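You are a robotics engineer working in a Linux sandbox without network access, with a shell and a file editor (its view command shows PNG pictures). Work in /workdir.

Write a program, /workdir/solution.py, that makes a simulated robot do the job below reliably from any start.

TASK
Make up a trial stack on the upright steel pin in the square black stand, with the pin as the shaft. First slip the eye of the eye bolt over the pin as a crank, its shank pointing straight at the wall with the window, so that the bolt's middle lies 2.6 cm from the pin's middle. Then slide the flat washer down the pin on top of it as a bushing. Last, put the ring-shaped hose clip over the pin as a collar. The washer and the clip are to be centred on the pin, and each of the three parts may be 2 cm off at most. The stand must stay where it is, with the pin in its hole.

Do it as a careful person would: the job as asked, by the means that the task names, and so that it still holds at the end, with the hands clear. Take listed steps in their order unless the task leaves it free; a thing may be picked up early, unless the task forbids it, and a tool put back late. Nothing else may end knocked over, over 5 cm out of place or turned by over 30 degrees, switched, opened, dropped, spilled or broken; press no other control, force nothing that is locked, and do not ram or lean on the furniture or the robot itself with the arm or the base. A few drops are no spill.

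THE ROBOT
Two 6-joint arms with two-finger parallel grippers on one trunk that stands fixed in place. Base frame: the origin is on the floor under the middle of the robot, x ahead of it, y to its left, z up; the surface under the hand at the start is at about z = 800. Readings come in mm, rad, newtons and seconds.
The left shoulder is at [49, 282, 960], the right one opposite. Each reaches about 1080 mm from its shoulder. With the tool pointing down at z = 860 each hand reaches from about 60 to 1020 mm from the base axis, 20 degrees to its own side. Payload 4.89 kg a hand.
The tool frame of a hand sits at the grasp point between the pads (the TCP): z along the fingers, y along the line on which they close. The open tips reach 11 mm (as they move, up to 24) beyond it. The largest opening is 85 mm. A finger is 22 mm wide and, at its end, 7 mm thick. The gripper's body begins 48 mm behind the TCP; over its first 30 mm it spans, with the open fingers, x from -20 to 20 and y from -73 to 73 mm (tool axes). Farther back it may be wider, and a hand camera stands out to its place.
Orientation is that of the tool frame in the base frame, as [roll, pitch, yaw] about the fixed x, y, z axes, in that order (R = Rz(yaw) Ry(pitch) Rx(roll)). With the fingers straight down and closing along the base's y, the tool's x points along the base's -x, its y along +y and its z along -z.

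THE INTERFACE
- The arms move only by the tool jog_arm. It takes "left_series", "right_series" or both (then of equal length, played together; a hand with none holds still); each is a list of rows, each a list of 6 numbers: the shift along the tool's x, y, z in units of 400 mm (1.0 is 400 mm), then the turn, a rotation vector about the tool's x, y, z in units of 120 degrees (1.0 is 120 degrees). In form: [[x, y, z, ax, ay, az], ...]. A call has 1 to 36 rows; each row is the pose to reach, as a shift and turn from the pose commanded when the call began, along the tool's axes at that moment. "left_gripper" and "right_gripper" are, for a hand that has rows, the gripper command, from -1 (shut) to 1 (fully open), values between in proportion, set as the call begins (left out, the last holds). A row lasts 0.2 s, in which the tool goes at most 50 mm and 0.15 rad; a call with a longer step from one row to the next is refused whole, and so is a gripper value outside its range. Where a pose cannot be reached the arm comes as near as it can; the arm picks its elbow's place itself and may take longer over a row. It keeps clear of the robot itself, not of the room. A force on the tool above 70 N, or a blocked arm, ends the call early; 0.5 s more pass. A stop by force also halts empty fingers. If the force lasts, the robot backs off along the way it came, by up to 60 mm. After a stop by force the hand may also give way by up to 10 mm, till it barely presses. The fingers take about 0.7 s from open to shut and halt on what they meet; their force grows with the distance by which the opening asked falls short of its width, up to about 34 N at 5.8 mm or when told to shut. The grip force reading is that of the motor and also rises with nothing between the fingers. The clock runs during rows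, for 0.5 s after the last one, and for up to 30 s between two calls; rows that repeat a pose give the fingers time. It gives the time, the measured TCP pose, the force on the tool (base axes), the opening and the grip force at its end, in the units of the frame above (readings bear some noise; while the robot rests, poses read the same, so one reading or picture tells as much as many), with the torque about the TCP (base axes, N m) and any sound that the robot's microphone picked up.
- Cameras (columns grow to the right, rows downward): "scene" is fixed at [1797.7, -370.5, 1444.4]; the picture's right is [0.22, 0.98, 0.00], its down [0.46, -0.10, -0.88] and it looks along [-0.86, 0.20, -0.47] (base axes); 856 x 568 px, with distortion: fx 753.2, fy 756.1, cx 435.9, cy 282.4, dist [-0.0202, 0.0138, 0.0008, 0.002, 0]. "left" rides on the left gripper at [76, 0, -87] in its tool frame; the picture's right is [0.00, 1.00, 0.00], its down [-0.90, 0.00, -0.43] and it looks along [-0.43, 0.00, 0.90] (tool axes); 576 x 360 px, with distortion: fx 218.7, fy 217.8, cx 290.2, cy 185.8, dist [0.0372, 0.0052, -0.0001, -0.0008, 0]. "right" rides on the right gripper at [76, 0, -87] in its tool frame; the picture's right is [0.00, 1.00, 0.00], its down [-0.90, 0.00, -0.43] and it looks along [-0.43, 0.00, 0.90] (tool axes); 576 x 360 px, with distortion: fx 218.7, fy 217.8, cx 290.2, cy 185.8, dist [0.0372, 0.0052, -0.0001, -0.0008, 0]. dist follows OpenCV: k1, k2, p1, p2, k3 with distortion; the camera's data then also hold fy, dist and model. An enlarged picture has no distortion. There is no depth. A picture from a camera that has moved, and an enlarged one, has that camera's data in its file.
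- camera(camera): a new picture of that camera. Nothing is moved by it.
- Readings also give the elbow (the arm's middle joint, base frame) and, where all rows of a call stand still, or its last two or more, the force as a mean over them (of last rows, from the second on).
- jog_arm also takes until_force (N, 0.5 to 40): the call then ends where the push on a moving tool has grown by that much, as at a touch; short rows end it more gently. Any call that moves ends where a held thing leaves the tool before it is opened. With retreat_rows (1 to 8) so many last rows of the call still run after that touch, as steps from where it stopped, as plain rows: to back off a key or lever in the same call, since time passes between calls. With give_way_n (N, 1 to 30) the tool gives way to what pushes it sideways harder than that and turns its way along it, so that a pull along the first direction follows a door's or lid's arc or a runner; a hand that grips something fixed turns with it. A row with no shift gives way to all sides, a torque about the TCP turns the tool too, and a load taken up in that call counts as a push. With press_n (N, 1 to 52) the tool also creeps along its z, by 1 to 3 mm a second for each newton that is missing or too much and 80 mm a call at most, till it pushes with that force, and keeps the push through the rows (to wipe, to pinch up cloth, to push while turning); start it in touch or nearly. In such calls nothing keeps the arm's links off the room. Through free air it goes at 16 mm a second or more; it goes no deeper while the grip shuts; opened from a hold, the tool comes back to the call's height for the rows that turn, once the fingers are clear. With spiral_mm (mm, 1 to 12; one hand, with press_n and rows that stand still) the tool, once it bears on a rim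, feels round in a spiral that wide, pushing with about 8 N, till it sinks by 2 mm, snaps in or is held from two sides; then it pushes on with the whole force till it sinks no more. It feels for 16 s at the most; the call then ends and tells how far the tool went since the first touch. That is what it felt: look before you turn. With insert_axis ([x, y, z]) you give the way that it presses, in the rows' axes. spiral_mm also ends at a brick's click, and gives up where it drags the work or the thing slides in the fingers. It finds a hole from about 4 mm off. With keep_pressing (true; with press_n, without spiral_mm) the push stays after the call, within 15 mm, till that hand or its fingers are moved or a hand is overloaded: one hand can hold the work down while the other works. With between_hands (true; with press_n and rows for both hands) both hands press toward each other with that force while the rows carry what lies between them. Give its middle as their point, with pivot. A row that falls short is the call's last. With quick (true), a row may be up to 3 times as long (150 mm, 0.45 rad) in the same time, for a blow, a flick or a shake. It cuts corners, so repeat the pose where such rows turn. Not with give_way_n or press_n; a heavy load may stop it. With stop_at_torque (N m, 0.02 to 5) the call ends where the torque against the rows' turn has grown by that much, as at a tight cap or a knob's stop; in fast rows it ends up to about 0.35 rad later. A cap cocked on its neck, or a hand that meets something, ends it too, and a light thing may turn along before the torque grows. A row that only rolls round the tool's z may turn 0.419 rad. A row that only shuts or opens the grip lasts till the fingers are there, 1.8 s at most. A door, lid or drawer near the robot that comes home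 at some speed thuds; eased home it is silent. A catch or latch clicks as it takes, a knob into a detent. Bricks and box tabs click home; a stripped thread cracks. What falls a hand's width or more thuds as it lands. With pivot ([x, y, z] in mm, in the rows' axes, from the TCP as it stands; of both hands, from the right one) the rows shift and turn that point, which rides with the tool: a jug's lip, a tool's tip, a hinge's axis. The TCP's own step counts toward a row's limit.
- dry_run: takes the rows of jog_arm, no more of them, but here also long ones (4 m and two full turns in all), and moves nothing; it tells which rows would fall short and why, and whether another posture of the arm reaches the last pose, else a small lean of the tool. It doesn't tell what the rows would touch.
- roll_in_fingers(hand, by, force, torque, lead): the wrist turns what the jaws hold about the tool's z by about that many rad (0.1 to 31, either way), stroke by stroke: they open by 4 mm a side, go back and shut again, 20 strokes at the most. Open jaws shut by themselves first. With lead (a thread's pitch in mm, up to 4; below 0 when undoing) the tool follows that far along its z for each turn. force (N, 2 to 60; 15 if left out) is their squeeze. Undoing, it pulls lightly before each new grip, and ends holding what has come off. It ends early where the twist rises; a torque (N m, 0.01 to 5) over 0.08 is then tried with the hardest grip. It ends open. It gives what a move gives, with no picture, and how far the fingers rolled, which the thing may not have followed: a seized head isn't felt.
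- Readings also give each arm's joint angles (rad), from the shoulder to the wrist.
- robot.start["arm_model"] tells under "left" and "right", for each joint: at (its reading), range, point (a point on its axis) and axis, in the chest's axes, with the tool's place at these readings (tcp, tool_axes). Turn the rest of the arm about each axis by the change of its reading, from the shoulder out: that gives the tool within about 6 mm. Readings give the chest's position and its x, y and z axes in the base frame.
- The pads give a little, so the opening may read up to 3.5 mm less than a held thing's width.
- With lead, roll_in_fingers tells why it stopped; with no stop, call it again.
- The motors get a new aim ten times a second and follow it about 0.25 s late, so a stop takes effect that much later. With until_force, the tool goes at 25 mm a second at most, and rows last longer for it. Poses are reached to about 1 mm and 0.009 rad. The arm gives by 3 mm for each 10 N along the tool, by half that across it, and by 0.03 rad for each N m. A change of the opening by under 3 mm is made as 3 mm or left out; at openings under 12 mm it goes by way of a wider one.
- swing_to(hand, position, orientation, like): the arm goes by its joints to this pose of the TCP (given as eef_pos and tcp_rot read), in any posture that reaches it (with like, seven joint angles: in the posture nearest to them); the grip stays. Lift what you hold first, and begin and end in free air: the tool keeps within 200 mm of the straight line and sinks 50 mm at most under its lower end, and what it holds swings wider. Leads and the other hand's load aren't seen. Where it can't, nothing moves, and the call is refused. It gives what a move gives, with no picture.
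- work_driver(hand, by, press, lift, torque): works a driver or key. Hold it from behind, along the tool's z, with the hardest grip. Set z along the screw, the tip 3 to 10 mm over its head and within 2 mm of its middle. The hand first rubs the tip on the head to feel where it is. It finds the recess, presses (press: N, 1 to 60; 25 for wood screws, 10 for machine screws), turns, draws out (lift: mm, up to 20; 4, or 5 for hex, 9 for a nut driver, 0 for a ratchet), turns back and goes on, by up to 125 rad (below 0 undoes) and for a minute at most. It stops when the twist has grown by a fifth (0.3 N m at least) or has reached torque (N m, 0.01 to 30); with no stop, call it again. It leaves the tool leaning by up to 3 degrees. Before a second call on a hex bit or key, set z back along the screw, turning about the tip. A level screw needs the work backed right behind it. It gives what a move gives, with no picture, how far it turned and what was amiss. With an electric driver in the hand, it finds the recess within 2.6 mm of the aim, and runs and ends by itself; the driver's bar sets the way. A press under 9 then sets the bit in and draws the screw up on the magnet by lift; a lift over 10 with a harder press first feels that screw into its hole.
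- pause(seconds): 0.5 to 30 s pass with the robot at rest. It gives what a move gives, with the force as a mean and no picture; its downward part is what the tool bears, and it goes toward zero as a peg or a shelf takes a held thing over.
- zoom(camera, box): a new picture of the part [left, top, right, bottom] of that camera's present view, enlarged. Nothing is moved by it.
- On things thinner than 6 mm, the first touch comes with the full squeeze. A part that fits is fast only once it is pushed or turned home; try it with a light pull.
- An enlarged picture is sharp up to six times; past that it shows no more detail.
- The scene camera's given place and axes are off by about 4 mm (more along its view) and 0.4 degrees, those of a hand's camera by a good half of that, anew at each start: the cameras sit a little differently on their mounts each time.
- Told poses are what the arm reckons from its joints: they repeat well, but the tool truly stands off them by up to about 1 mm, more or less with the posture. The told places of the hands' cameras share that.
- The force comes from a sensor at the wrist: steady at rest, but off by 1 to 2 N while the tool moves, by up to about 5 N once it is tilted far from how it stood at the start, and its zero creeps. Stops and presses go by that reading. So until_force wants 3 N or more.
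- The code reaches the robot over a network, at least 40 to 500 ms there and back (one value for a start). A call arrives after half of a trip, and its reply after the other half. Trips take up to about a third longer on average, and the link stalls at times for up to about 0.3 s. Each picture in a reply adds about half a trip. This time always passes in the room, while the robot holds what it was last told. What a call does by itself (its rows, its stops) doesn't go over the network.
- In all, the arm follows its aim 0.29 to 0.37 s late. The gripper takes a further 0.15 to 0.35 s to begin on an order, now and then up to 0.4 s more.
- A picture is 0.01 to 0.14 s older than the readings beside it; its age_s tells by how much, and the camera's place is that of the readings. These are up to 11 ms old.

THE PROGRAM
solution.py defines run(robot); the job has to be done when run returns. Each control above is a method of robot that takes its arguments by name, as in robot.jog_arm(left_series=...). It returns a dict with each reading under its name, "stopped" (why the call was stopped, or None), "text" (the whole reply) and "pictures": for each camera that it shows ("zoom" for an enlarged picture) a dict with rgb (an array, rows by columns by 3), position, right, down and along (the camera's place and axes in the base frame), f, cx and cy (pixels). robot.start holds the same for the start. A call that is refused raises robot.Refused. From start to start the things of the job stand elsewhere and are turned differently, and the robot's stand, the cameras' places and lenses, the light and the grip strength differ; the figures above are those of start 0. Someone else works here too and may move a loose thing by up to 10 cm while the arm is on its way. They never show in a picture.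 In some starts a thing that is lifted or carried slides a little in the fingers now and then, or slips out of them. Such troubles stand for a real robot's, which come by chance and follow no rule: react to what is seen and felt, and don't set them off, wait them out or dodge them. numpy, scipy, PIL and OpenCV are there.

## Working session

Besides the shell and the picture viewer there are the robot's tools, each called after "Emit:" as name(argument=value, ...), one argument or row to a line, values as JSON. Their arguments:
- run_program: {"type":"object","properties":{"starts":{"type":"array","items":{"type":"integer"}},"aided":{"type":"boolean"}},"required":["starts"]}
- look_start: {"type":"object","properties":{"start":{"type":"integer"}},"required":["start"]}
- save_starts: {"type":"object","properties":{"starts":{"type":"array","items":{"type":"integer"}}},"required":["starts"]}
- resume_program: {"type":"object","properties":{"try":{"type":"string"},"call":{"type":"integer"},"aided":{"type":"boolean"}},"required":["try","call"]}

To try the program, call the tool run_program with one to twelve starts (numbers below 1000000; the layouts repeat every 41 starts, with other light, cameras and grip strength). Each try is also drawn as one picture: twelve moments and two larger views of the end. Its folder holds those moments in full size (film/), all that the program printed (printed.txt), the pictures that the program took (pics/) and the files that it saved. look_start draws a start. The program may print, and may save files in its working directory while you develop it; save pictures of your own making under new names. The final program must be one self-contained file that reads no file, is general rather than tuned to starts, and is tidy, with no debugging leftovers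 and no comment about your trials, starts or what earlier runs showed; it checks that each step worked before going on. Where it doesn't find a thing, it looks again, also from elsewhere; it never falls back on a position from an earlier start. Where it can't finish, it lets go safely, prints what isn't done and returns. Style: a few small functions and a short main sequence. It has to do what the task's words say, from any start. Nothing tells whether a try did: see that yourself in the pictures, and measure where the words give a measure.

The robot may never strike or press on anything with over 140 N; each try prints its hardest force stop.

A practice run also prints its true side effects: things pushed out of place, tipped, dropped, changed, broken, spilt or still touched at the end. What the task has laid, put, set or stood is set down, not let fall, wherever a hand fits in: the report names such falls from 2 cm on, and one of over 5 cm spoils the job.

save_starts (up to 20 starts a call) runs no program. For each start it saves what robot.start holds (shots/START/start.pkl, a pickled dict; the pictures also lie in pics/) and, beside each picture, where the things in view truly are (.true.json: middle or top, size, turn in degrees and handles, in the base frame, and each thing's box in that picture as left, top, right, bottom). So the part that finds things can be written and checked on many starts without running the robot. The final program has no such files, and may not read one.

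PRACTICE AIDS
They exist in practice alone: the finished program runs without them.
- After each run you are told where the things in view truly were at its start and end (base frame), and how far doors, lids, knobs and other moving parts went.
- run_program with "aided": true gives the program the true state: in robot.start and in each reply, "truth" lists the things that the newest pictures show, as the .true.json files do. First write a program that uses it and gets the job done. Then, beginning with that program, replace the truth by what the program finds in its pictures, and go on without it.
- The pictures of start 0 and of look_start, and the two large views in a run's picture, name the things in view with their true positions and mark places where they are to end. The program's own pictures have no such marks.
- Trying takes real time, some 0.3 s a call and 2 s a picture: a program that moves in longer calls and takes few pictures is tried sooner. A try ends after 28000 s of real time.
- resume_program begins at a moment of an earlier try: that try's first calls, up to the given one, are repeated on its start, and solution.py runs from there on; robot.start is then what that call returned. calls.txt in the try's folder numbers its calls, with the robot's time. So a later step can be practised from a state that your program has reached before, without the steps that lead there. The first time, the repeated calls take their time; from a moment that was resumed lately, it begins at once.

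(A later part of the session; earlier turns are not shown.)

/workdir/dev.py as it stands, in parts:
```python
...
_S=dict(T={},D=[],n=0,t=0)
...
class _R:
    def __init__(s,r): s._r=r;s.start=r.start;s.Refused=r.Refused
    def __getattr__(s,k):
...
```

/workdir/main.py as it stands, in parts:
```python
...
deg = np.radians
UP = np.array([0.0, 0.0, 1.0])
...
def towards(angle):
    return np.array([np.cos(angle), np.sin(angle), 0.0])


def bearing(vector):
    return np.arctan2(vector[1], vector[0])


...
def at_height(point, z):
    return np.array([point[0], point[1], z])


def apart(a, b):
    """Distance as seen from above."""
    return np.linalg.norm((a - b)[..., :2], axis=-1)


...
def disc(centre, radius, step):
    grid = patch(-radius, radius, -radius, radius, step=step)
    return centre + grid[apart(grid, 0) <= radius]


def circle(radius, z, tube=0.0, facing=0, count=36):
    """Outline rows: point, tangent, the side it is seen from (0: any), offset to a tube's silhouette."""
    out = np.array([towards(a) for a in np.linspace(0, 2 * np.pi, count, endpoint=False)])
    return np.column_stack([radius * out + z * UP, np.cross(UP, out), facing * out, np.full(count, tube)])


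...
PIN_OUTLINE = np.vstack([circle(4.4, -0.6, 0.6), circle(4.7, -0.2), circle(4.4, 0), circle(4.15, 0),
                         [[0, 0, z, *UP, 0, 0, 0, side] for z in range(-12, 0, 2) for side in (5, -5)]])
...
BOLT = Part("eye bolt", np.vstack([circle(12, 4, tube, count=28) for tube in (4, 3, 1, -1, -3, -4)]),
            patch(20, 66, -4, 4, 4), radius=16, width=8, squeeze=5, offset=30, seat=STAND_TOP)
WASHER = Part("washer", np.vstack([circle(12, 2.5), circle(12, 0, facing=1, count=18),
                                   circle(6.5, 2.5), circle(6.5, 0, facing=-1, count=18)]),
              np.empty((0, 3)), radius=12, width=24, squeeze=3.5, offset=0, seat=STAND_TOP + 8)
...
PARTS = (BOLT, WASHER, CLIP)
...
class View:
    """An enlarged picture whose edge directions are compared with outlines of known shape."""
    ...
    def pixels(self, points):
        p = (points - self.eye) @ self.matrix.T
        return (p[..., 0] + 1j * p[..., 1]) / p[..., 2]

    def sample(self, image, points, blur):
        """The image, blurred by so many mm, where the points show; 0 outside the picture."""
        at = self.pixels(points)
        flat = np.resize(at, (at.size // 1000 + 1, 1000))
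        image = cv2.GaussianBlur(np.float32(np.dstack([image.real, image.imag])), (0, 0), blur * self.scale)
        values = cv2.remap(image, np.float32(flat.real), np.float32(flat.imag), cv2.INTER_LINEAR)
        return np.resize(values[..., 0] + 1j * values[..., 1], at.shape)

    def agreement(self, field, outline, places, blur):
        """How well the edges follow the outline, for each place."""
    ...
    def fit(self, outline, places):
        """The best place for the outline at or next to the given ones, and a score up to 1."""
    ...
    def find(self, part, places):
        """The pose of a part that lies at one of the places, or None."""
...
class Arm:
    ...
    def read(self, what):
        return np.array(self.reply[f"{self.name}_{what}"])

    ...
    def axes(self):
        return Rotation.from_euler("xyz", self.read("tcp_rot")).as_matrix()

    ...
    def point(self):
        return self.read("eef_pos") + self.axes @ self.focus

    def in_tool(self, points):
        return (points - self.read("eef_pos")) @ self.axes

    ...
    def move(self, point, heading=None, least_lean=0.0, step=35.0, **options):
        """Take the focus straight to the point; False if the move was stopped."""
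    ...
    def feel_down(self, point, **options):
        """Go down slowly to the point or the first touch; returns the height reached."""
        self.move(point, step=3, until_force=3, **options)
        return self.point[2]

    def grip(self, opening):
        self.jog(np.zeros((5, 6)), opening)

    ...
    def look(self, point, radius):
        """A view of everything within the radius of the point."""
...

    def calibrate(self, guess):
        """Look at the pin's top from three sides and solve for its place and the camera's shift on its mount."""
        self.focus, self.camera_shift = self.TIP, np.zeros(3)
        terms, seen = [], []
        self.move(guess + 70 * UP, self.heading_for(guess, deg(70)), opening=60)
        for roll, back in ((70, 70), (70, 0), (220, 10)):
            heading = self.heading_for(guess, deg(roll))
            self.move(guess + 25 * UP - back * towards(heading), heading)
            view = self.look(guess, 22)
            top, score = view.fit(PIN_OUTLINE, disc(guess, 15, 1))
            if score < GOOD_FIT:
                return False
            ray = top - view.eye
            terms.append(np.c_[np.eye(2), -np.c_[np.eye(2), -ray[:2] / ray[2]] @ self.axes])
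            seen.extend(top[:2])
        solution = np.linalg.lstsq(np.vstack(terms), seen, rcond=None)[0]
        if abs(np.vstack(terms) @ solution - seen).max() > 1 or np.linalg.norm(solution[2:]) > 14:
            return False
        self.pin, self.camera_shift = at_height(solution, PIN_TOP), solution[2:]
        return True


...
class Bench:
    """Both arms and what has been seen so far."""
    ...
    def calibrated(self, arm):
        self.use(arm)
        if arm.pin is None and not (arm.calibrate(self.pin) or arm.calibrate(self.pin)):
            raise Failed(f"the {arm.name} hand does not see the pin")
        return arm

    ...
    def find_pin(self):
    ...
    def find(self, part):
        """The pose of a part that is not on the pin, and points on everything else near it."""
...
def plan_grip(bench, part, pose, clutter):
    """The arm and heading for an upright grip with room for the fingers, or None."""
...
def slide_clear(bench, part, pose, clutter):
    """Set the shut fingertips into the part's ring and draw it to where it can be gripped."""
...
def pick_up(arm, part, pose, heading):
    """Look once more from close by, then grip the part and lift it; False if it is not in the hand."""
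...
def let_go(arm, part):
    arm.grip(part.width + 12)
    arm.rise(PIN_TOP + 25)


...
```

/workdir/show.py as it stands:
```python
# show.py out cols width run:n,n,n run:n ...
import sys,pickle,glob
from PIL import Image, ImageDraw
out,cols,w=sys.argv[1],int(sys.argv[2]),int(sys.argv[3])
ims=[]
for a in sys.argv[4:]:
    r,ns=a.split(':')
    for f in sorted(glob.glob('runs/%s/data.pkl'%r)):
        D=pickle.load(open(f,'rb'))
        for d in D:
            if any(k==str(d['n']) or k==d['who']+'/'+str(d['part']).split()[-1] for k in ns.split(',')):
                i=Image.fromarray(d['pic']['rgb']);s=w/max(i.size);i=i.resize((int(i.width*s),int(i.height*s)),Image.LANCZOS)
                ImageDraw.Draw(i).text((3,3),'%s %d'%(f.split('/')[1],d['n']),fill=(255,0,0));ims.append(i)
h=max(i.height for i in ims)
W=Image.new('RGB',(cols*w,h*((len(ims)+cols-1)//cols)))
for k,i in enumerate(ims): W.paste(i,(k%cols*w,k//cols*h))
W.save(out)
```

View /workdir/pics/a.png

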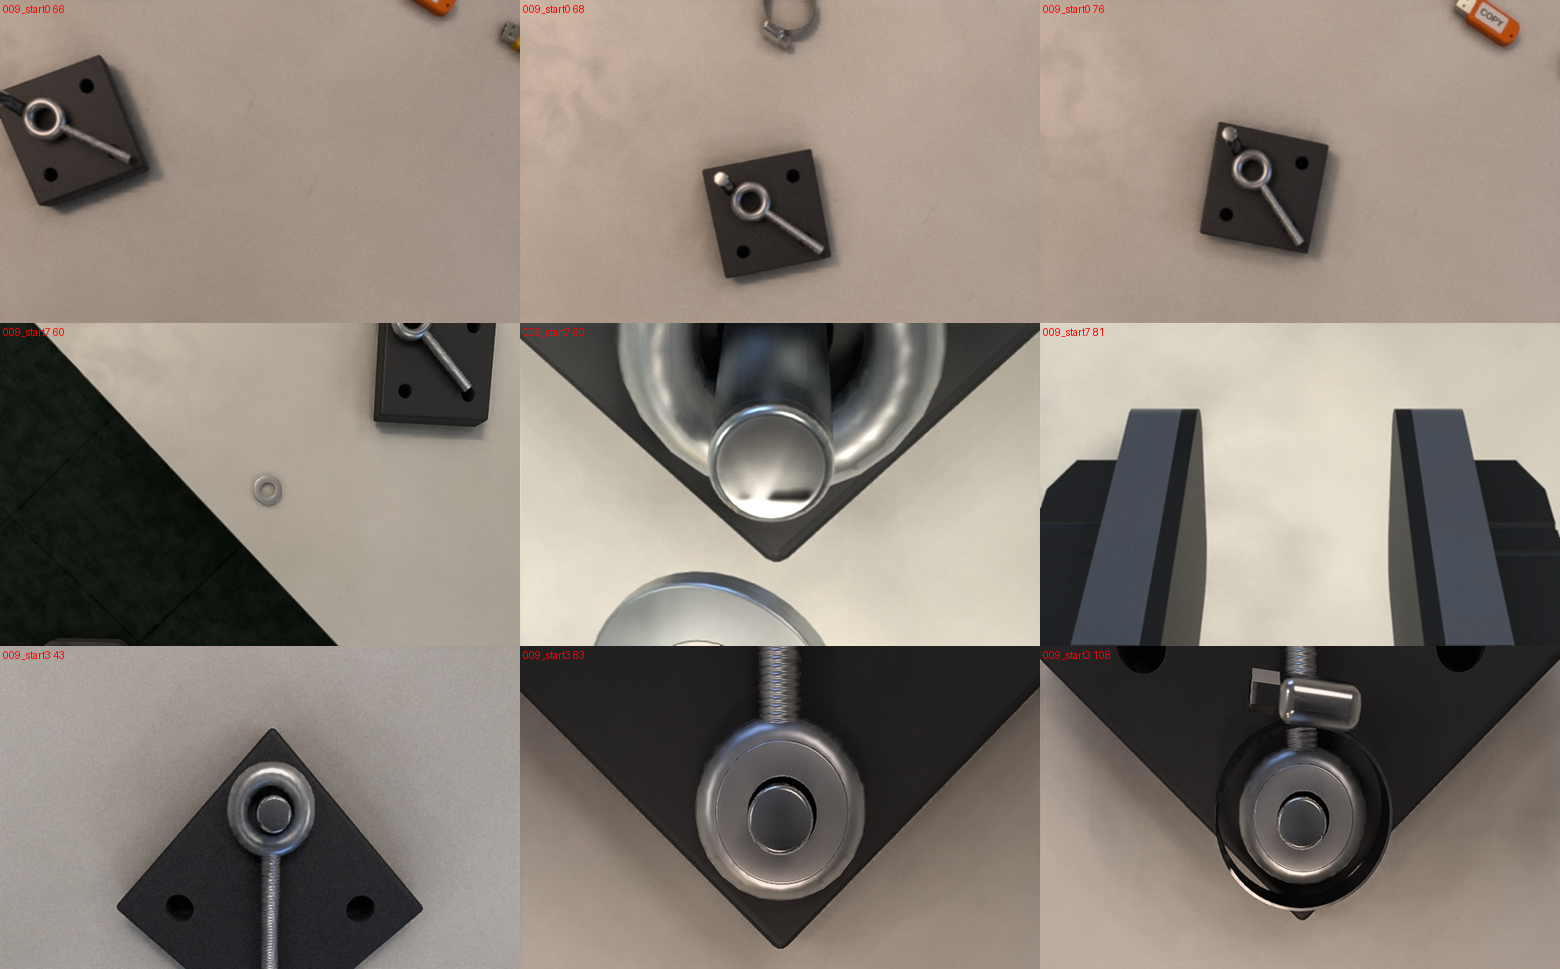

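```bash
cd /workdir && cat > ev3.py <<'E'
exec(open('main.py').read())
import pickle,glob,time
np.set_printoptions(precision=2,suppress=True,linewidth=200)
def tru(T,n):
    t=T.get(n)
    if not t: return None
    y=deg(t['yaw']);c=at_height(t['centre'],800)
    if n=='eye bolt': return c-26.5*towards(y)
    if n=='hose clip': return c-3.5*towards(y-np.pi/2)
    return c
def pointwise(self,outline,place,blur=0.2):
    return np.array([self.agreement_(self.edges,outline,place[None],blur)])[0]
def agreement_(self, field, outline, places, blur):
    points, along, facing, tube = np.split(outline, [3, 6, 9], axis=1)
    points = places[:, None] + points
    side = np.cross(along, self.eye - points)
    points = points + tube * side / (np.linalg.norm(side, axis=2, keepdims=True) + 1e-9)
    across = 1j * (self.pixels(points + 0.1 * along) - self.pixels(points)) + 1e-9
    agree = (self.sample(field, points, blur) * across.conj() / across).real
    return agree[0][(((self.eye - points) * facing).sum(axis=2) >= 0)[0]]
View.agreement_=agreement_
V=[]
for f in sorted(glob.glob('runs/008*/data.pkl')):
    for d in pickle.load(open(f,'rb')):
        if d['tag'].startswith('high'): V.append((f[5:-9]+d['tag'],d['pic'],at_height(d['P'],800),0,{t['name']:t for t in d['truth']}))
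for f in sorted(glob.glob('runs/009*/data.pkl')):
    for d in pickle.load(open(f,'rb')):
        if d['who']=='look_down_on' and not ('start0' in f and d['n']>70): V.append((f[5:-9]+':%d'%d['n'],d['pic'],at_height(d['P'],800),d['shift'],d['T']))
R=[]
for name,pic,P,sh,T in V:
    v=View(pic,P,sh)
    for part in PARTS:
        t=tru(T,part.name);pl=disc(P,200,1.5)
        near=apart(pl,t)<14 if t is not None else np.zeros(len(pl),bool)
        for kind,sel in (('T',near),('F',~near)):
            if sel.sum()<200: continue
            c,s=v.fit(part.ring,pl[sel]);a=np.sort(v.agreement_(v.edges,part.ring,c[None],0.2))
            px=v.pixels(c+part.ring[:,:3]);h,w=v.grey.shape
            inside=(px.real.min()>0 and px.imag.min()>0 and px.real.max()<w and px.imag.max()<h)
            halo=v.agreement(v.edges,circle(part.radius+4.5,2),c[None],0.2)[0]
            who=min([(apart(c,tru(T,n)),n) for n in T])if T else (0,'')
            R.append((part.name,kind,inside,T[part.name]['centre'][2] if part.name in T else 0,s,a[:len(a)//2].mean(),halo,name,c,who))
pickle.dump(R,open('e3.pkl','wb'))
E
time python3 ev3.py; python3 - <<'E'
import pickle,numpy as np
R=pickle.load(open('/workdir/e3.pkl','rb'))
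for p in ('eye bolt','washer','hose clip'):
    T=[r for r in R if r[0]==p and r[1]=='T' and r[2] and r[3]<810]
    F=[r for r in R if r[0]==p and r[1]=='F']
    print(p,len(T),len(F))
    for r in sorted(T,key=lambda r:r[4])[:7]: print('  T %.2f %.2f halo %.2f'%r[4:7],r[7])
    print('  T halo max',max(r[6] for r in T))
    for r in sorted(F,key=lambda r:-r[4])[:45:3]: print('  F %.2f %.2f halo %.2f'%r[4:7],r[7],'%.0f %s'%r[9])
E
```

```text
Traceback (most recent call last):
  File "/workdir/ev3.py", line 41, in <module>
    who=min([(apart(c,tru(T,n)),n) for n in T])if T else (0,'')
                      ~~~^^^^^
  File "/workdir/ev3.py", line 7, in tru
    y=deg(t['yaw']);c=at_height(t['centre'],800)
                                ~^^^^^^^^^^
KeyError: 'centre'

real	0m1.490s
user	0m0.971s
sys	0m0.356s
Traceback (most recent call last):
  File "<stdin>", line 2, in <module>
FileNotFoundError: [Errno 2] No such file or directory: '/workdir/e3.pkl'
```

```bash
cd /workdir && sed -i "s/for n in T\])if T else (0,'')/for n in T if 'centre' in T[n]] or [(0,'')])/" ev3.py && time python3 ev3.py; cat > r3.py <<'E'
import pickle,numpy as np
R=pickle.load(open('/workdir/e3.pkl','rb'))
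for p in ('eye bolt','washer','hose clip'):
    T=[r for r in R if r[0]==p and r[1]=='T' and r[2] and r[3]<810]
    F=[r for r in R if r[0]==p and r[1]=='F']
    print(p,len(T),len(F))
    for r in sorted(T,key=lambda r:r[4])[:7]: print('  T %.2f %.2f halo %.2f'%r[4:7],r[7])
    print('  T halo max',max(r[6] for r in T))
    for lab,G in (('on part',[r for r in F if r[9][0]<14]),('else',[r for r in F if r[9][0]>=14])):
      for r in sorted(G,key=lambda r:-r[4])[:6]: print('  F',lab,'%.2f %.2f halo %.2f'%r[4:7],r[7],'%.0f %s'%r[9])
      print('   max low half',max(r[5] for r in G), 'min halo', min([r[6] for r in G if r[4]>.4]+[9]))
E
python3 r3.py
```

```text
Traceback (most recent call last):
  File "/workdir/ev3.py", line 41, in <module>
    who=min([(apart(c,tru(T,n)),n) for n in T if 'centre' in T[n]] or [(0,'')])
                      ~~~^^^^^
  File "/workdir/ev3.py", line 7, in tru
    y=deg(t['yaw']);c=at_height(t['centre'],800)
          ~^^^^^^^
KeyError: 'yaw'

real	0m6.366s
user	0m5.993s
sys	0m0.649s
Traceback (most recent call last):
  File "/workdir/r3.py", line 2, in <module>
    R=pickle.load(open('/workdir/e3.pkl','rb'))
                  ~~~~^^^^^^^^^^^^^^^^^^^^^^^^
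FileNotFoundError: [Errno 2] No such file or directory: '/workdir/e3.pkl'
```

```bash
cd /workdir && sed -i "s/t\['yaw'\]/t.get('yaw',0)/" ev3.py && time python3 ev3.py; python3 r3.py
```

```text
eye bolt 26 86
  T 0.27 -0.06 halo 0.20 009_start3:4
  T 0.53 0.23 halo 0.28 009_start3:6
  T 0.53 0.25 halo 0.21 008_start17high hose clip
  T 0.53 0.25 halo 0.24 009_start3:21
  T 0.54 0.29 halo 0.28 009_start7:4
  T 0.55 0.30 halo 0.25 009_start0:27
  T 0.57 0.27 halo 0.23 008_start9high hose clip
  T halo max 0.40156396146877876
  F on part 0.79 0.66 halo 0.04 009_start0:66 10 eye bolt
  F on part 0.61 0.37 halo 0.24 008_start17high dowel pin 7 eye bolt
  F on part 0.58 0.33 halo 0.00 009_start7:86 2 washer
  F on part 0.57 0.24 halo 0.22 009_start3:48 7 dowel pin
  F on part 0.53 0.25 halo 0.00 009_start3:52 3 washer
  F on part 0.51 0.32 halo 0.00 009_start7:98 1 washer
   max low half 0.6610007438186979 min halo -0.004828847968052803
  F else 0.34 0.02 halo 0.09 009_start7:24 51 usb stick
  F else 0.33 0.04 halo 0.09 008_start19high eye bolt 105 usb stick
  F else 0.30 0.01 halo 0.11 008_start13high eye bolt 108 usb stick
  F else 0.29 -0.05 halo -0.03 008_start11high eye bolt 138 eye bolt
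  F else 0.29 -0.01 halo 0.06 008_start0high eye bolt 132 eye bolt
  F else 0.29 -0.02 halo 0.09 008_start7high eye bolt 55 usb stick
   max low half 0.03905844409760939 min halo 9
washer 20 86
  T 0.45 0.21 halo 0.17 008_start6high washer
  T 0.48 0.26 halo 0.21 008_start6high eye bolt
  T 0.51 0.26 halo 0.15 009_start3:54
  T 0.52 0.23 halo 0.17 008_start0high washer
  T 0.52 0.30 halo 0.16 009_start7:4
  T 0.53 0.26 halo 0.13 008_start14high washer
  T 0.54 0.29 halo 0.22 008_start2high washer
  T halo max 0.3229076864601472
  F on part 0.65 0.39 halo 0.37 009_start0:68 6 eye bolt
  F on part 0.65 0.38 halo 0.37 008_start9high eye bolt 3 eye bolt
  F on part 0.64 0.33 halo 0.29 008_start13high eye bolt 4 eye bolt
  F on part 0.63 0.38 halo 0.53 009_start7:24 4 eye bolt
  F on part 0.63 0.31 halo 0.41 009_start0:66 8 dowel pin
  F on part 0.62 0.33 halo 0.30 008_start0high eye bolt 3 eye bolt
   max low half 0.38978733907680874 min halo 0.006671492365591196
  F else 0.45 0.02 halo 0.33 009_start7:58 17 dowel pin
  F else 0.43 0.01 halo 0.00 008_start7high hose clip 37 pin stand
  F else 0.42 0.01 halo 0.00 009_start7:56 42 pin stand
  F else 0.42 0.07 halo 0.05 009_start0:4 17 dowel pin
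  F else 0.41 0.00 halo 0.01 008_start5high hose clip 36 pin stand
  F else 0.40 0.00 halo 0.00 008_start9high washer 32 pin stand
   max low half 0.06524382409201286 min halo 0.0015203889555079004
hose clip 23 86
  T 0.55 0.25 halo 0.52 009_start7:86
  T 0.55 0.26 halo 0.46 009_start7:19
  T 0.56 0.28 halo 0.54 009_start7:88
  T 0.58 0.28 halo 0.31 009_start0:24
  T 0.59 0.34 halo 0.56 009_start7:98
  T 0.59 0.34 halo 0.37 008_start4high hose clip
  T 0.61 0.36 halo 0.40 008_start19high hose clip
  T halo max 0.5629263355135932
  F on part 0.65 0.44 halo 0.37 008_start9high eye bolt 7 hose clip
  F on part 0.63 0.45 halo 0.18 008_start17high hose clip 11 hose clip
  F on part 0.49 0.18 halo 0.33 008_start11high hose clip 7 hose clip
  F on part 0.49 0.18 halo 0.26 009_start3:88 7 hose clip
  F on part 0.46 0.22 halo 0.47 008_start5high hose clip 7 hose clip
  F on part 0.46 0.13 halo 0.40 008_start19high hose clip 8 hose clip
   max low half 0.4481838697261572 min halo 0.0997980280883333
  F else 0.46 0.19 halo 0.23 009_start3:86 14 hose clip
  F else 0.33 0.00 halo 0.06 008_start17high eye bolt 15 hose clip
  F else 0.32 -0.01 halo 0.08 008_start19high dowel pin 40 pin stand
  F else 0.31 -0.01 halo 0.05 008_start5high dowel pin 42 pin stand
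  F else 0.31 -0.02 halo 0.08 009_start7:6 44 pin stand
  F else 0.30 -0.03 halo 0.06 009_start7:4 45 pin stand
   max low half 0.1937062706623614 min halo 0.23335167285551053
real	2m0.481s
user	1m57.140s
sys	0m5.631s
```

```bash
cd /workdir && cat > ev4.py <<'E'
src=open('ev3.py').read();exec(src[:src.index('V=[]')])
PN={p.name:p for p in PARTS}
def sc(v,o,c):
    a=np.sort(v.agreement_(v.edges,o,c[None],0.2));b=v.agreement_(v.edges,o,c[None],0.4)
    return '%.2f/%.2f/%.2f/%.2f'%(a.mean(),a[:len(a)//2].mean(),np.minimum(a/0.3,1).mean(),np.minimum(b/0.3,1).mean())
for f in sorted(glob.glob('runs/009*/data.pkl')):
    k=0
    for d in pickle.load(open(f,'rb')):
        v=View(d['pic'],d['P'],d['shift']);o=[]
        if d['who']=='aim': k+=1
        if d['who']=='calibrate' or (d['who']=='aim' and k%2):
            c,s=v.fit(PIN_OUTLINE,disc(d['P'],15,1));o=['pin',sc(v,PIN_OUTLINE,c)]
            pl=disc(d['P'],15,1);c2,s=v.fit(PIN_OUTLINE,pl[apart(pl,c)>11]);o+=['other',sc(v,PIN_OUTLINE,c2),c-d['P']]
        elif d['who']!='look_down_on':
            for p in PARTS:
                c,s=v.fit(p.ring,disc(d['P'],12,1));o+=[('*' if p.name==d['part'] else '')+p.name[-4:],sc(v,p.ring,c)]
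        if o: print(f[9:-9],d['n'],d['who'],*o)
E
python3 ev4.py; python3 show.py pics/a.png 3 500 009_start0:47,54,55 009_start7:139,147,110
```

```text
start0 9 calibrate pin 0.62/0.36/0.81/0.83 other 0.19/-0.01/0.32/0.31 [2.86 3.2  0.  ]
start0 11 calibrate pin 0.74/0.60/0.99/1.00 other 0.30/-0.03/0.45/0.46 [2.92 3.92 0.  ]
start0 13 calibrate pin 0.67/0.48/0.90/0.94 other 0.32/0.03/0.55/0.61 [0.68 3.92 0.  ]
start0 38 pick_up *bolt 0.56/0.32/0.89/0.93 sher 0.61/0.38/0.93/0.96 clip 0.19/0.01/0.41/0.41
start0 46 aim pin 0.78/0.67/0.99/1.00 other 0.11/-0.02/0.17/0.17 [ 0.14 -0.08  0.  ]
start0 47 aim *bolt 0.61/0.33/0.79/0.88 sher 0.53/0.15/0.66/0.70 clip 0.23/-0.04/0.34/0.37
start0 54 aim pin 0.16/-0.01/0.40/0.39 other 0.09/-0.02/0.23/0.20 [0.42 7.32 0.  ]
start0 55 aim *bolt 0.62/0.36/0.84/0.89 sher 0.58/0.26/0.77/0.79 clip 0.17/-0.04/0.26/0.26
start0 63 is_seated *bolt 0.73/0.53/0.90/0.92 sher 0.52/0.17/0.66/0.67 clip 0.24/-0.03/0.35/0.36
start0 97 pick_up bolt 0.55/0.28/0.83/0.87 *sher 0.47/0.06/0.53/0.56 clip 0.18/-0.02/0.34/0.32
start0 115 pick_up bolt 0.52/0.28/0.84/0.90 *sher 0.47/0.16/0.73/0.77 clip 0.19/-0.04/0.31/0.30
start0 125 pick_up bolt 0.52/0.26/0.83/0.89 *sher 0.47/0.16/0.73/0.77 clip 0.19/-0.03/0.29/0.29
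start0 135 pick_up bolt 0.52/0.28/0.85/0.90 *sher 0.48/0.19/0.75/0.78 clip 0.17/-0.04/0.31/0.31
start3 9 calibrate pin 0.60/0.35/0.84/0.85 other 0.10/-0.02/0.21/0.19 [2.74 6.08 0.  ]
start3 11 calibrate pin 0.72/0.59/0.98/0.99 other 0.14/-0.03/0.19/0.19 [2.8  4.74 0.  ]
start3 13 calibrate pin 0.73/0.59/0.96/0.99 other 0.28/0.04/0.55/0.58 [-0.86  4.98  0.  ]
start3 26 pick_up *bolt 0.53/0.29/0.89/0.91 sher 0.55/0.28/0.84/0.89 clip 0.17/-0.06/0.27/0.28
start3 34 aim pin 0.78/0.67/0.99/1.00 other 0.14/-0.01/0.25/0.23 [-0.14 -0.14  0.  ]
start3 35 aim *bolt 0.58/0.35/0.87/0.92 sher 0.48/0.11/0.64/0.69 clip 0.18/-0.03/0.31/0.30
start3 43 is_seated *bolt 0.66/0.44/0.90/0.94 sher 0.74/0.56/0.93/0.96 clip 0.21/-0.07/0.31/0.31
start3 58 calibrate pin 0.72/0.56/0.97/0.96 other 0.21/-0.14/0.25/0.27 [-0.58 -0.48  0.  ]
start3 60 calibrate pin 0.67/0.48/0.88/0.93 other 0.40/0.10/0.64/0.70 [-0.68 -1.8   0.  ]
start3 62 calibrate pin 0.63/0.45/0.94/0.96 other 0.39/0.07/0.58/0.62 [0.62 2.2  0.  ]
start3 66 pick_up bolt 0.41/0.09/0.65/0.68 *sher 0.79/0.66/1.00/1.00 clip 0.13/-0.01/0.21/0.21
start3 74 aim pin 0.67/0.47/0.96/0.95 other 0.24/-0.16/0.22/0.25 [-0.32 -0.02  0.  ]
start3 75 aim bolt 0.37/0.01/0.51/0.55 *sher 0.77/0.61/0.98/1.00 clip 0.12/-0.02/0.18/0.22
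start3 83 is_seated bolt 0.46/0.15/0.72/0.73 *sher 0.72/0.56/1.00/1.00 clip 0.22/-0.03/0.35/0.36
start3 91 pick_up bolt 0.30/0.08/0.62/0.63 sher 0.26/0.02/0.49/0.50 *clip 0.52/0.21/0.73/0.77
start3 99 aim pin 0.76/0.62/0.97/0.99 other 0.33/-0.04/0.42/0.49 [ 0.2  -0.02  0.  ]
start3 100 aim bolt 0.15/-0.06/0.18/0.19 sher 0.19/-0.05/0.27/0.26 *clip 0.49/0.15/0.68/0.73
start3 108 is_seated bolt 0.40/0.10/0.65/0.71 sher 0.72/0.56/0.98/0.99 *clip 0.36/0.01/0.52/0.60
start7 9 calibrate pin 0.70/0.52/0.96/0.98 other 0.22/-0.00/0.40/0.39 [1.44 0.62 0.  ]
start7 11 calibrate pin 0.72/0.57/0.98/0.99 other 0.37/-0.00/0.48/0.53 [1.08 0.8  0.  ]
start7 13 calibrate pin 0.68/0.50/0.94/0.95 other 0.31/0.01/0.52/0.54 [ 4.66 -0.74  0.  ]
start7 36 pick_up *bolt 0.60/0.39/0.93/0.96 sher 0.64/0.42/0.95/0.96 clip 0.23/0.03/0.48/0.49
start7 44 aim pin 0.78/0.66/1.00/0.99 other 0.14/-0.01/0.23/0.25 [ 0.02 -0.14  0.  ]
start7 45 aim *bolt 0.68/0.48/0.90/0.94 sher 0.58/0.25/0.73/0.75 clip 0.20/-0.01/0.32/0.33
start7 53 is_seated *bolt 0.73/0.52/0.91/0.94 sher 0.74/0.53/0.93/0.98 clip 0.25/-0.01/0.41/0.42
start7 64 calibrate pin 0.62/0.37/0.74/0.79 other 0.23/-0.12/0.29/0.31 [ 1.32 -3.26  0.  ]
start7 66 calibrate pin 0.75/0.60/0.95/0.97 other 0.40/0.10/0.63/0.69 [ 1.08 -2.66  0.  ]
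start7 68 calibrate pin 0.63/0.43/0.92/0.96 other 0.41/0.10/0.60/0.64 [-1.52 -0.54  0.  ]
start7 72 pick_up bolt 0.35/0.03/0.55/0.56 *sher 0.82/0.73/1.00/1.00 clip 0.17/-0.01/0.27/0.25
start7 80 aim pin 0.67/0.47/0.93/0.94 other 0.29/-0.05/0.42/0.43 [-0.14  0.14  0.  ]
start7 81 aim bolt 0.09/-0.05/0.16/0.17 *sher 0.12/-0.03/0.24/0.26 clip 0.10/-0.01/0.17/0.21
start7 91 pick_up bolt 0.35/0.03/0.54/0.56 *sher 0.87/0.81/1.00/1.00 clip 0.16/-0.03/0.24/0.25
start7 101 pick_up bolt 0.34/0.01/0.51/0.53 *sher 0.86/0.81/1.00/1.00 clip 0.16/-0.04/0.23/0.23
start7 109 aim pin 0.69/0.49/0.93/0.95 other 0.25/-0.14/0.25/0.26 [ 0.02 -0.08  0.  ]
start7 110 aim bolt 0.25/-0.01/0.38/0.42 *sher 0.85/0.77/1.00/1.00 clip 0.13/-0.03/0.21/0.23
start7 118 is_seated bolt 0.47/0.14/0.71/0.75 *sher 0.69/0.50/0.98/0.98 clip 0.24/-0.03/0.40/0.40
start7 132 pick_up bolt 0.31/0.07/0.61/0.62 sher 0.28/-0.00/0.46/0.48 *clip 0.62/0.40/0.92/0.96
start7 138 aim pin 0.76/0.61/0.99/0.99 other 0.23/-0.11/0.30/0.31 [ 0.04 -0.08  0.  ]
start7 139 aim bolt 0.09/-0.03/0.15/0.17 sher 0.12/-0.04/0.20/0.21 *clip 0.43/0.07/0.60/0.63
start7 147 is_seated bolt 0.51/0.20/0.77/0.80 sher 0.69/0.50/0.98/0.99 *clip 0.53/0.17/0.71/0.77
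```

View /workdir/pics/a.png

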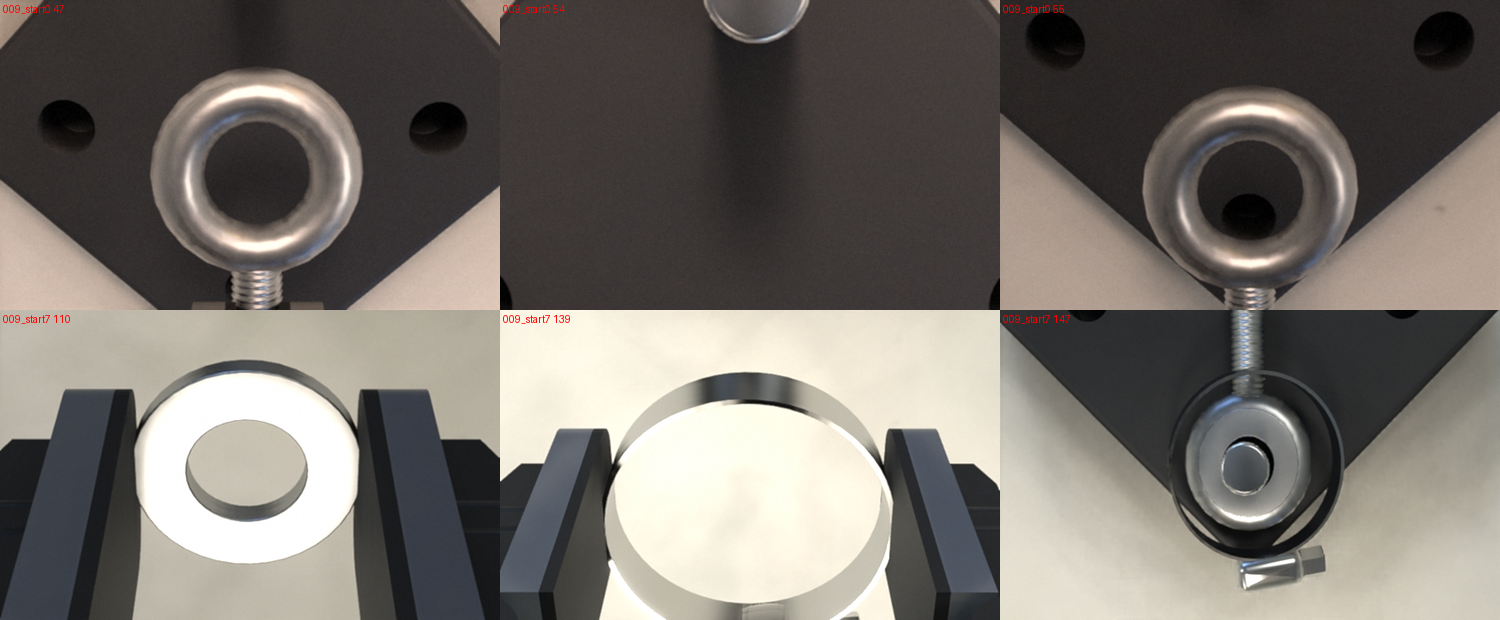

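```bash
cd /workdir && cat > x1.py <<'E'

def run(robot):
    bench=Bench(robot);bench.find_pin()
    for part,trials in ((BOLT,[(1.5,0),(3,0),(5,0),(8,0)]),(WASHER,[(3.5,0),(2,0),(3.5,2.5),(2,2.5),(1,1)])):
        bench.last_seen[part.name]=at_height(_S['T'][part.name]['centre'],800)
        for _ in range(5):
            pose,clutter=bench.find(part);plan=plan_grip(bench,part,pose,clutter)
            if not plan: slide_clear(bench,part,pose,clutter);continue
            arm,heading=bench.calibrated(plan[0]),plan[1]
            if pick_up(arm,part,pose,heading): break
        else: continue
        heading=bearing(arm.axes[:,0]);c=at_height(arm.point,800)
        for sq,press in trials:
            arm.grip(part.width+14);arm.move(c+4*UP,heading,step=3)
            p=arm.look(c,part.radius+15+part.offset).find(part,disc(c,14,1.5))
            if not p: print('lost');break
            c=p.centre;arm.move(c+4*UP,heading)
            z=arm.feel_down(c-8*UP,heading=heading);f0=arm.read('wrist_force')[2]
            if press: arm.move(at_height(c,z-press),heading,step=1)
            arm.grip(part.width-sq);f1=arm.read('wrist_force')[2];z1=arm.point[2]
            arm.move(c+10*UP,heading,step=5);o=[]
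            for t in (0,10,20):
                if t: arm.reply=robot.pause(seconds=t)
                q,s=arm.look(arm.point,part.radius+8).fit(part.ring,disc(arm.point,8,1))
                o.append('x%.2f w%.1f g%.0f t%d'%(arm.in_tool(q)[0],arm.read('width'),arm.read('grasp_force'),_S['T'][part.name]['tilt']))
            print('>>',part.name,'sq',sq,'pr',press,'z %.1f %.1f F %.1f %.1f |'%(z,z1,f0,f1),' | '.join(o))
            arm.feel_down(c-2*UP,heading=heading)
        let_go(arm,part)
E
sed -i "s/def __init__(s,r): s._r=r;s.start=r.start;s.Refused=r.Refused/def __init__(s,r): s._r=r;s.start=r.start;s.Refused=r.Refused;_S['T'].update({t['name']:t for t in r.start.get('truth',[])})/" dev.py
cat main.py x1.py dev.py | grep -v "^_wrap(" > solution.py
```

```text
(no output)
```

Emit:
run_program(
  starts=[7,3,0],
  aided=true,
)

```text
start 7: the program ran to its end; ended at 498 s after 174 calls; force stops 0; side effects: none; picture: runs/010_start7/film.png
truly, at the start (base frame, mm): eye bolt middle [1015.0, -116.0, 804.0], turned -90.0 degrees; white bench top [945.0, -150.0, 800.0], turned -90.0 degrees; washer middle [696.0, 58.0, 801.0], turned -83.0 degrees; hose clip middle [985.0, 117.0, 806.0], turned 168.0 degrees; dowel pin middle [863.0, 76.0, 829.0], turned -135.0 degrees; pin stand middle [863.0, 39.0, 809.0], turned -135.0 degrees
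truly, at the end (base frame, mm): eye bolt middle [915.0, -148.0, 804.0], turned -35.0 degrees; white bench top [945.0, -150.0, 800.0], turned -90.0 degrees; washer middle [691.0, 58.0, 801.0], turned -78.0 degrees; hose clip middle [985.0, 117.0, 806.0], turned 168.0 degrees; dowel pin middle [863.0, 76.0, 829.0], turned -135.0 degrees; pin stand middle [863.0, 39.0, 809.0], turned -135.0 degrees
>> eye bolt sq 1.5 pr 0 z 800.2 800.5 F 0.9 0.5 | x28.65 w7.6 g27 t1 | x28.50 w7.6 g28 t1 | x28.72 w7.6 g28 t1
>> eye bolt sq 3 pr 0 z 800.1 800.3 F 1.1 0.2 | x28.55 w7.6 g30 t0 | x29.81 w7.6 g30 t0 | x28.70 w7.6 g30 t0
>> eye bolt sq 5 pr 0 z 800.2 800.7 F 1.0 -0.2 | x29.43 w7.6 g31 t0 | x29.56 w7.6 g31 t0 | x29.53 w7.6 g30 t0
>> eye bolt sq 8 pr 0 z 800.2 800.4 F 0.6 0.6 | x29.20 w7.6 g37 t1 | x29.22 w7.6 g37 t1 | x29.27 w7.6 g37 t1
>> washer sq 3.5 pr 0 z 798.3 799.8 F 0.0 2.4 | x-0.08 w23.6 g14 t0 | x-0.14 w23.6 g13 t0 | x-0.14 w23.6 g13 t0
>> washer sq 2 pr 0 z 798.3 799.6 F 0.0 2.2 | x-0.32 w23.6 g5 t0 | x-0.42 w23.6 g5 t0 | x-0.42 w23.6 g5 t0
>> washer sq 3.5 pr 2.5 z 798.3 799.5 F 0.4 8.6 | x-1.02 w23.6 g11 t0 | x-0.92 w23.6 g11 t0 | x-0.80 w23.6 g11 t0
>> washer sq 2 pr 2.5 z 798.7 799.5 F 0.2 8.0 | x-0.26 w23.6 g8 t0 | x-0.26 w23.6 g8 t0 | x-0.26 w23.6 g8 t0
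>> washer sq 1 pr 1 z 798.5 799.6 F 0.1 5.0 | x-0.54 w23.6 g1 t0 | x-0.54 w23.6 g1 t0 | x-0.52 w23.6 g1 t0
cpu 15

start 3: the program ran to its end; ended at 498 s after 166 calls; force stops 0; side effects: none; picture: runs/010_start3/film.png
truly, at the start (base frame, mm): eye bolt middle [798.0, -224.0, 804.0], turned -90.0 degrees; white bench top [845.0, -200.0, 800.0], turned -90.0 degrees; washer middle [615.0, -60.0, 801.0], turned 63.0 degrees; hose clip middle [894.0, 182.0, 806.0], turned -53.0 degrees; dowel pin middle [763.0, 26.0, 829.0], turned -135.0 degrees; pin stand middle [763.0, -11.0, 809.0], turned -135.0 degrees
truly, at the end (base frame, mm): eye bolt middle [792.0, -224.0, 804.0], turned -92.0 degrees; white bench top [845.0, -200.0, 800.0], turned -90.0 degrees; washer middle [613.0, -57.0, 801.0], turned 60.0 degrees; hose clip middle [894.0, 182.0, 806.0], turned -53.0 degrees; pin stand middle [763.0, -11.0, 809.0], turned -135.0 degrees; dowel pin middle [763.0, 26.0, 829.0], turned -135.0 degrees; usb stick middle [990.0, -200.0, 804.0], turned -94.0 degrees
>> eye bolt sq 1.5 pr 0 z 799.8 800.1 F 1.5 0.9 | x29.24 w7.4 g4 t0 | x29.30 w7.4 g4 t0 | x29.24 w7.4 g4 t0
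>> eye bolt sq 3 pr 0 z 799.7 800.0 F 1.1 1.0 | x28.62 w7.4 g8 t0 | x26.44 w7.4 g7 t0 | x26.56 w7.4 g8 t0
>> eye bolt sq 5 pr 0 z 799.8 800.1 F 1.0 1.0 | x29.43 w7.4 g14 t0 | x29.68 w7.4 g14 t0 | x29.74 w7.4 g14 t0
>> eye bolt sq 8 pr 0 z 799.7 799.8 F 0.4 0.7 | x29.54 w7.4 g30 t1 | x29.42 w7.4 g30 t1 | x29.48 w7.4 g30 t1
>> washer sq 3.5 pr 0 z 798.9 800.1 F 0.4 2.4 | x0.10 w23.0 g8 t0 | x0.21 w23.0 g9 t0 | x0.21 w23.0 g8 t0
>> washer sq 2 pr 0 z 798.8 800.1 F 0.3 2.6 | x-1.02 w23.0 g3 t0 | x-0.89 w23.0 g4 t0 | x-0.89 w23.0 g4 t0
>> washer sq 3.5 pr 2.5 z 798.8 800.1 F 0.1 7.9 | x-0.29 w23.0 g9 t1 | x-0.24 w23.0 g8 t1 | x-0.29 w23.0 g9 t1
>> washer sq 2 pr 2.5 z 798.9 800.1 F 0.2 8.3 | x-0.41 w23.0 g3 t0 | x-0.32 w23.0 g3 t0 | x-0.32 w23.0 g4 t0
>> washer sq 1 pr 1 z 798.9 800.1 F -0.7 4.7 | x0.62 w23.0 g1 t0 | x0.62 w23.0 g1 t0 | x0.58 w23.0 g0 t0
cpu 12

start 0: the program ran to its end; ended at 517 s after 176 calls; force stops 0; side effects: none; picture: runs/010_start0/film.png
truly, at the start (base frame, mm): eye bolt middle [1055.0, -153.0, 804.0], turned -90.0 degrees; white bench top [945.0, -250.0, 800.0], turned -90.0 degrees; washer middle [702.0, -206.0, 801.0], turned 73.0 degrees; hose clip middle [1007.0, 34.0, 806.0], turned -89.0 degrees; dowel pin middle [863.0, -24.0, 829.0], turned -135.0 degrees
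truly, at the end (base frame, mm): eye bolt middle [929.0, -202.0, 804.0], turned -22.0 degrees; white bench top [945.0, -250.0, 800.0], turned -90.0 degrees; washer middle [713.0, -208.0, 801.0], turned 71.0 degrees; hose clip middle [1007.0, 34.0, 806.0], turned -89.0 degrees; pin stand middle [863.0, -61.0, 809.0], turned -135.0 degrees; dowel pin middle [863.0, -24.0, 829.0], turned -135.0 degrees; usb stick middle [1090.0, -250.0, 804.0], turned -94.0 degrees; usb stick middle [1095.0, -355.0, 804.0], turned -87.0 degrees; usb stick middle [1145.0, -255.0, 804.0], turned -85.0 degrees
truly, parts that move: bench scale tare button slides from 0 (shut) to 2 (open) mm: -0 at the start, -0 to -0 on the way, -0 at the end
>> eye bolt sq 1.5 pr 0 z 799.9 800.1 F 0.8 0.3 | x28.38 w7.7 g25 t0 | x29.33 w7.7 g26 t0 | x29.19 w7.7 g26 t0
>> eye bolt sq 3 pr 0 z 799.9 800.2 F 0.9 0.4 | x29.99 w7.7 g27 t1 | x29.90 w7.7 g27 t1 | x28.28 w7.7 g27 t0
>> eye bolt sq 5 pr 0 z 800.1 800.1 F 0.8 0.4 | x28.10 w7.7 g28 t0 | x29.43 w7.7 g28 t0 | x29.27 w7.7 g27 t1
>> eye bolt sq 8 pr 0 z 800.0 800.2 F 1.2 0.8 | x29.55 w7.7 g34 t1 | x29.58 w7.7 g34 t1 | x27.09 w7.7 g34 t1
>> washer sq 3.5 pr 0 z 798.3 799.8 F 0.8 2.7 | x1.28 w24.0 g13 t0 | x1.26 w24.0 g13 t0 | x1.26 w24.0 g12 t0
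>> washer sq 2 pr 0 z 798.6 799.9 F 0.8 2.9 | x0.12 w24.0 g9 t0 | x-0.04 w24.0 g9 t0 | x-0.04 w24.0 g10 t0
>> washer sq 3.5 pr 2.5 z 798.5 799.8 F 1.2 8.5 | x0.40 w24.0 g13 t0 | x0.19 w24.0 g13 t0 | x0.45 w24.0 g13 t0
>> washer sq 2 pr 2.5 z 798.4 799.7 F 0.9 9.2 | x-0.35 w24.0 g5 t0 | x-0.60 w24.0 g5 t0 | x-0.60 w24.0 g5 t0
>> washer sq 1 pr 1 z 798.4 799.7 F 1.3 6.6 | x-0.05 w24.0 g2 t0 | x-0.24 w24.0 g3 t0 | x-0.18 w24.0 g3 t0
cpu 15
```

```bash
cd /workdir && cat > ev5.py <<'E'
src=open('ev3.py').read();exec(src[:src.index('V=[]')])
from PIL import Image
def best(v,o,c,field,blur):
    for r,st in ((4,0.4),(0.5,0.08)):
        pl=disc(c,r,st);s=v.agreement(field,o,pl,blur);c=pl[np.argmax(s)]
    return c,s.max()
O=lambda ts,n=48:np.vstack([circle(12,4,t,count=n) for t in ts])
ims=[]
for f in sorted(glob.glob('runs/010*/data.pkl')):
    for d in pickle.load(open(f,'rb')):
        if d['who']=='run' and d['rad']==24:
            v=View(d['pic'],d['P'],d['shift']);o=[]
            for ol,fl,b in ((BOLT.ring,v.sharp,.25),(BOLT.ring,v.edges,.5),(O((4,-4)),v.sharp,.25),(O((4,-4)),v.sharp,.1),(O((4,-4)),v.edges,.25)):
                c,s=best(v,ol,d['P'],fl,b);o.append('%5.1f %4.1f'%tuple(((c-d['tcp'])@d['axes'])[:2]))
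                if b==.1: cc=c
            print(f[9:-9],d['n'],' | '.join(o))
            im=d['pic']['rgb'].copy()
            ol=O((4,-4));p=cc+ol[:,:3];sd=np.cross(ol[:,3:6],v.eye-p);p=p+ol[:,9:]*sd/np.linalg.norm(sd,axis=1,keepdims=True)
            for q in v.pixels(p): cv2.circle(im,(int(round(q.real)),int(round(q.imag))),1,(255,0,0),-1)
            ims.append(im)
Image.fromarray(np.hstack([ims[i] for i in (11,16,28)])).save('pics/a.png')
E
python3 ev5.py
```

```text
start0 39  29.4 -0.7 |  29.4 -0.4 |  26.1 -0.8 |  26.1 -0.9 |  29.2  0.1
start0 41  29.4  0.6 |  29.5 -0.2 |  32.2  2.8 |  29.3  0.3 |  29.3  0.2
start0 43  28.4  1.7 |  29.4 -0.4 |  26.7 -2.7 |  27.3 -2.4 |  29.3  0.1
start0 52  30.1 -0.1 |  30.0 -0.5 |  26.8 -2.9 |  26.4 -1.1 |  30.0 -0.1
start0 54  29.9  0.0 |  29.8 -0.2 |  26.7 -2.7 |  26.2 -0.8 |  30.2 -2.8
start0 56  29.9  0.0 |  29.8 -0.3 |  28.1 -2.6 |  26.3 -0.9 |  30.0 -3.0
start0 65  27.6 -0.4 |  29.2 -0.2 |  31.7  3.2 |  31.8  3.2 |  29.2  0.1
start0 67  27.9 -0.5 |  29.3 -0.2 |  26.0 -0.8 |  25.9 -0.8 |  29.7 -2.9
start0 69  27.8 -0.3 |  29.3 -0.2 |  27.3 -2.5 |  32.1  2.7 |  29.8 -2.8
start0 78  27.1 -0.0 |  29.4 -0.3 |  32.2  2.5 |  32.1  2.7 |  29.7 -2.8
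start0 80  28.4  1.7 |  29.5 -0.3 |  32.1  2.7 |  32.1  2.7 |  29.8 -2.8
start0 82  27.1 -0.0 |  29.5 -0.3 |  26.7 -2.7 |  31.5  3.8 |  29.8 -2.7
start3 31  29.4 -1.7 |  29.4 -1.5 |  29.3 -1.8 |  29.2 -1.8 |  29.3 -1.8
start3 33  29.4 -1.6 |  29.4 -1.4 |  29.3 -1.7 |  29.3 -1.6 |  29.3 -1.7
start3 35  29.3 -1.5 |  29.4 -1.4 |  29.3 -1.7 |  29.3 -1.6 |  29.3 -1.7
start3 44  28.7 -1.6 |  28.8 -1.4 |  28.6 -1.7 |  28.6 -1.6 |  28.6 -1.7
start3 46  26.6 -1.6 |  28.7 -1.3 |  28.6 -1.6 |  28.5 -1.6 |  28.6 -1.6
start3 48  26.6 -1.6 |  28.7 -1.3 |  28.6 -1.6 |  28.5 -1.6 |  28.6 -1.6
start3 57  29.4 -1.4 |  29.5 -1.4 |  29.4 -1.6 |  29.3 -1.5 |  29.4 -1.6
start3 59  29.8 -1.6 |  29.8 -1.5 |  29.7 -1.7 |  29.7 -1.6 |  29.7 -1.7
start3 61  29.8 -1.5 |  29.8 -1.5 |  29.7 -1.7 |  29.7 -1.6 |  29.7 -1.7
start3 70  29.5 -1.5 |  29.7 -1.4 |  29.5 -1.6 |  29.4 -1.6 |  29.5 -1.6
start3 72  29.5 -1.5 |  29.6 -1.4 |  29.4 -1.6 |  29.4 -1.5 |  29.4 -1.6
start3 74  29.5 -1.5 |  29.6 -1.4 |  29.4 -1.6 |  29.4 -1.6 |  29.4 -1.6
start7 39  29.7  1.2 |  29.3  0.1 |  29.7  1.0 |  29.6  1.0 |  29.7  1.0
start7 41  28.7  0.2 |  29.3  0.1 |  29.7  1.0 |  29.7  1.1 |  29.8  0.9
start7 43  28.6  0.2 |  29.4  0.0 |  29.8  1.1 |  29.7  1.1 |  29.7  1.0
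start7 52  28.5  0.4 |  29.5  0.2 |  29.7  1.1 |  29.7  1.2 |  29.7  1.1
start7 54  28.6  0.3 |  29.6  0.2 |  29.8  1.1 |  29.8  1.2 |  29.8  1.1
start7 56  28.7  0.3 |  29.6  0.2 |  29.8  1.1 |  29.8  1.2 |  29.7  1.0
start7 65  29.5  0.8 |  29.1 -0.0 |  29.5  0.7 |  29.4  0.7 |  29.5  0.6
start7 67  29.6  0.8 |  29.4 -0.0 |  29.6  0.7 |  29.6  0.6 |  29.6  0.6
start7 69  29.6  0.8 |  29.1 -0.2 |  29.5  0.6 |  29.5  0.6 |  29.5  0.6
start7 78  29.1 -0.2 |  29.9 -0.3 |  30.3  0.7 |  30.3  0.7 |  30.3  0.5
start7 80  29.2 -0.2 |  30.0 -0.3 |  30.3  0.6 |  30.3  0.6 |  30.4  0.5
start7 82  29.2 -0.3 |  30.2 -0.2 |  30.3  0.6 |  30.3  0.6 |  30.3  0.5
```

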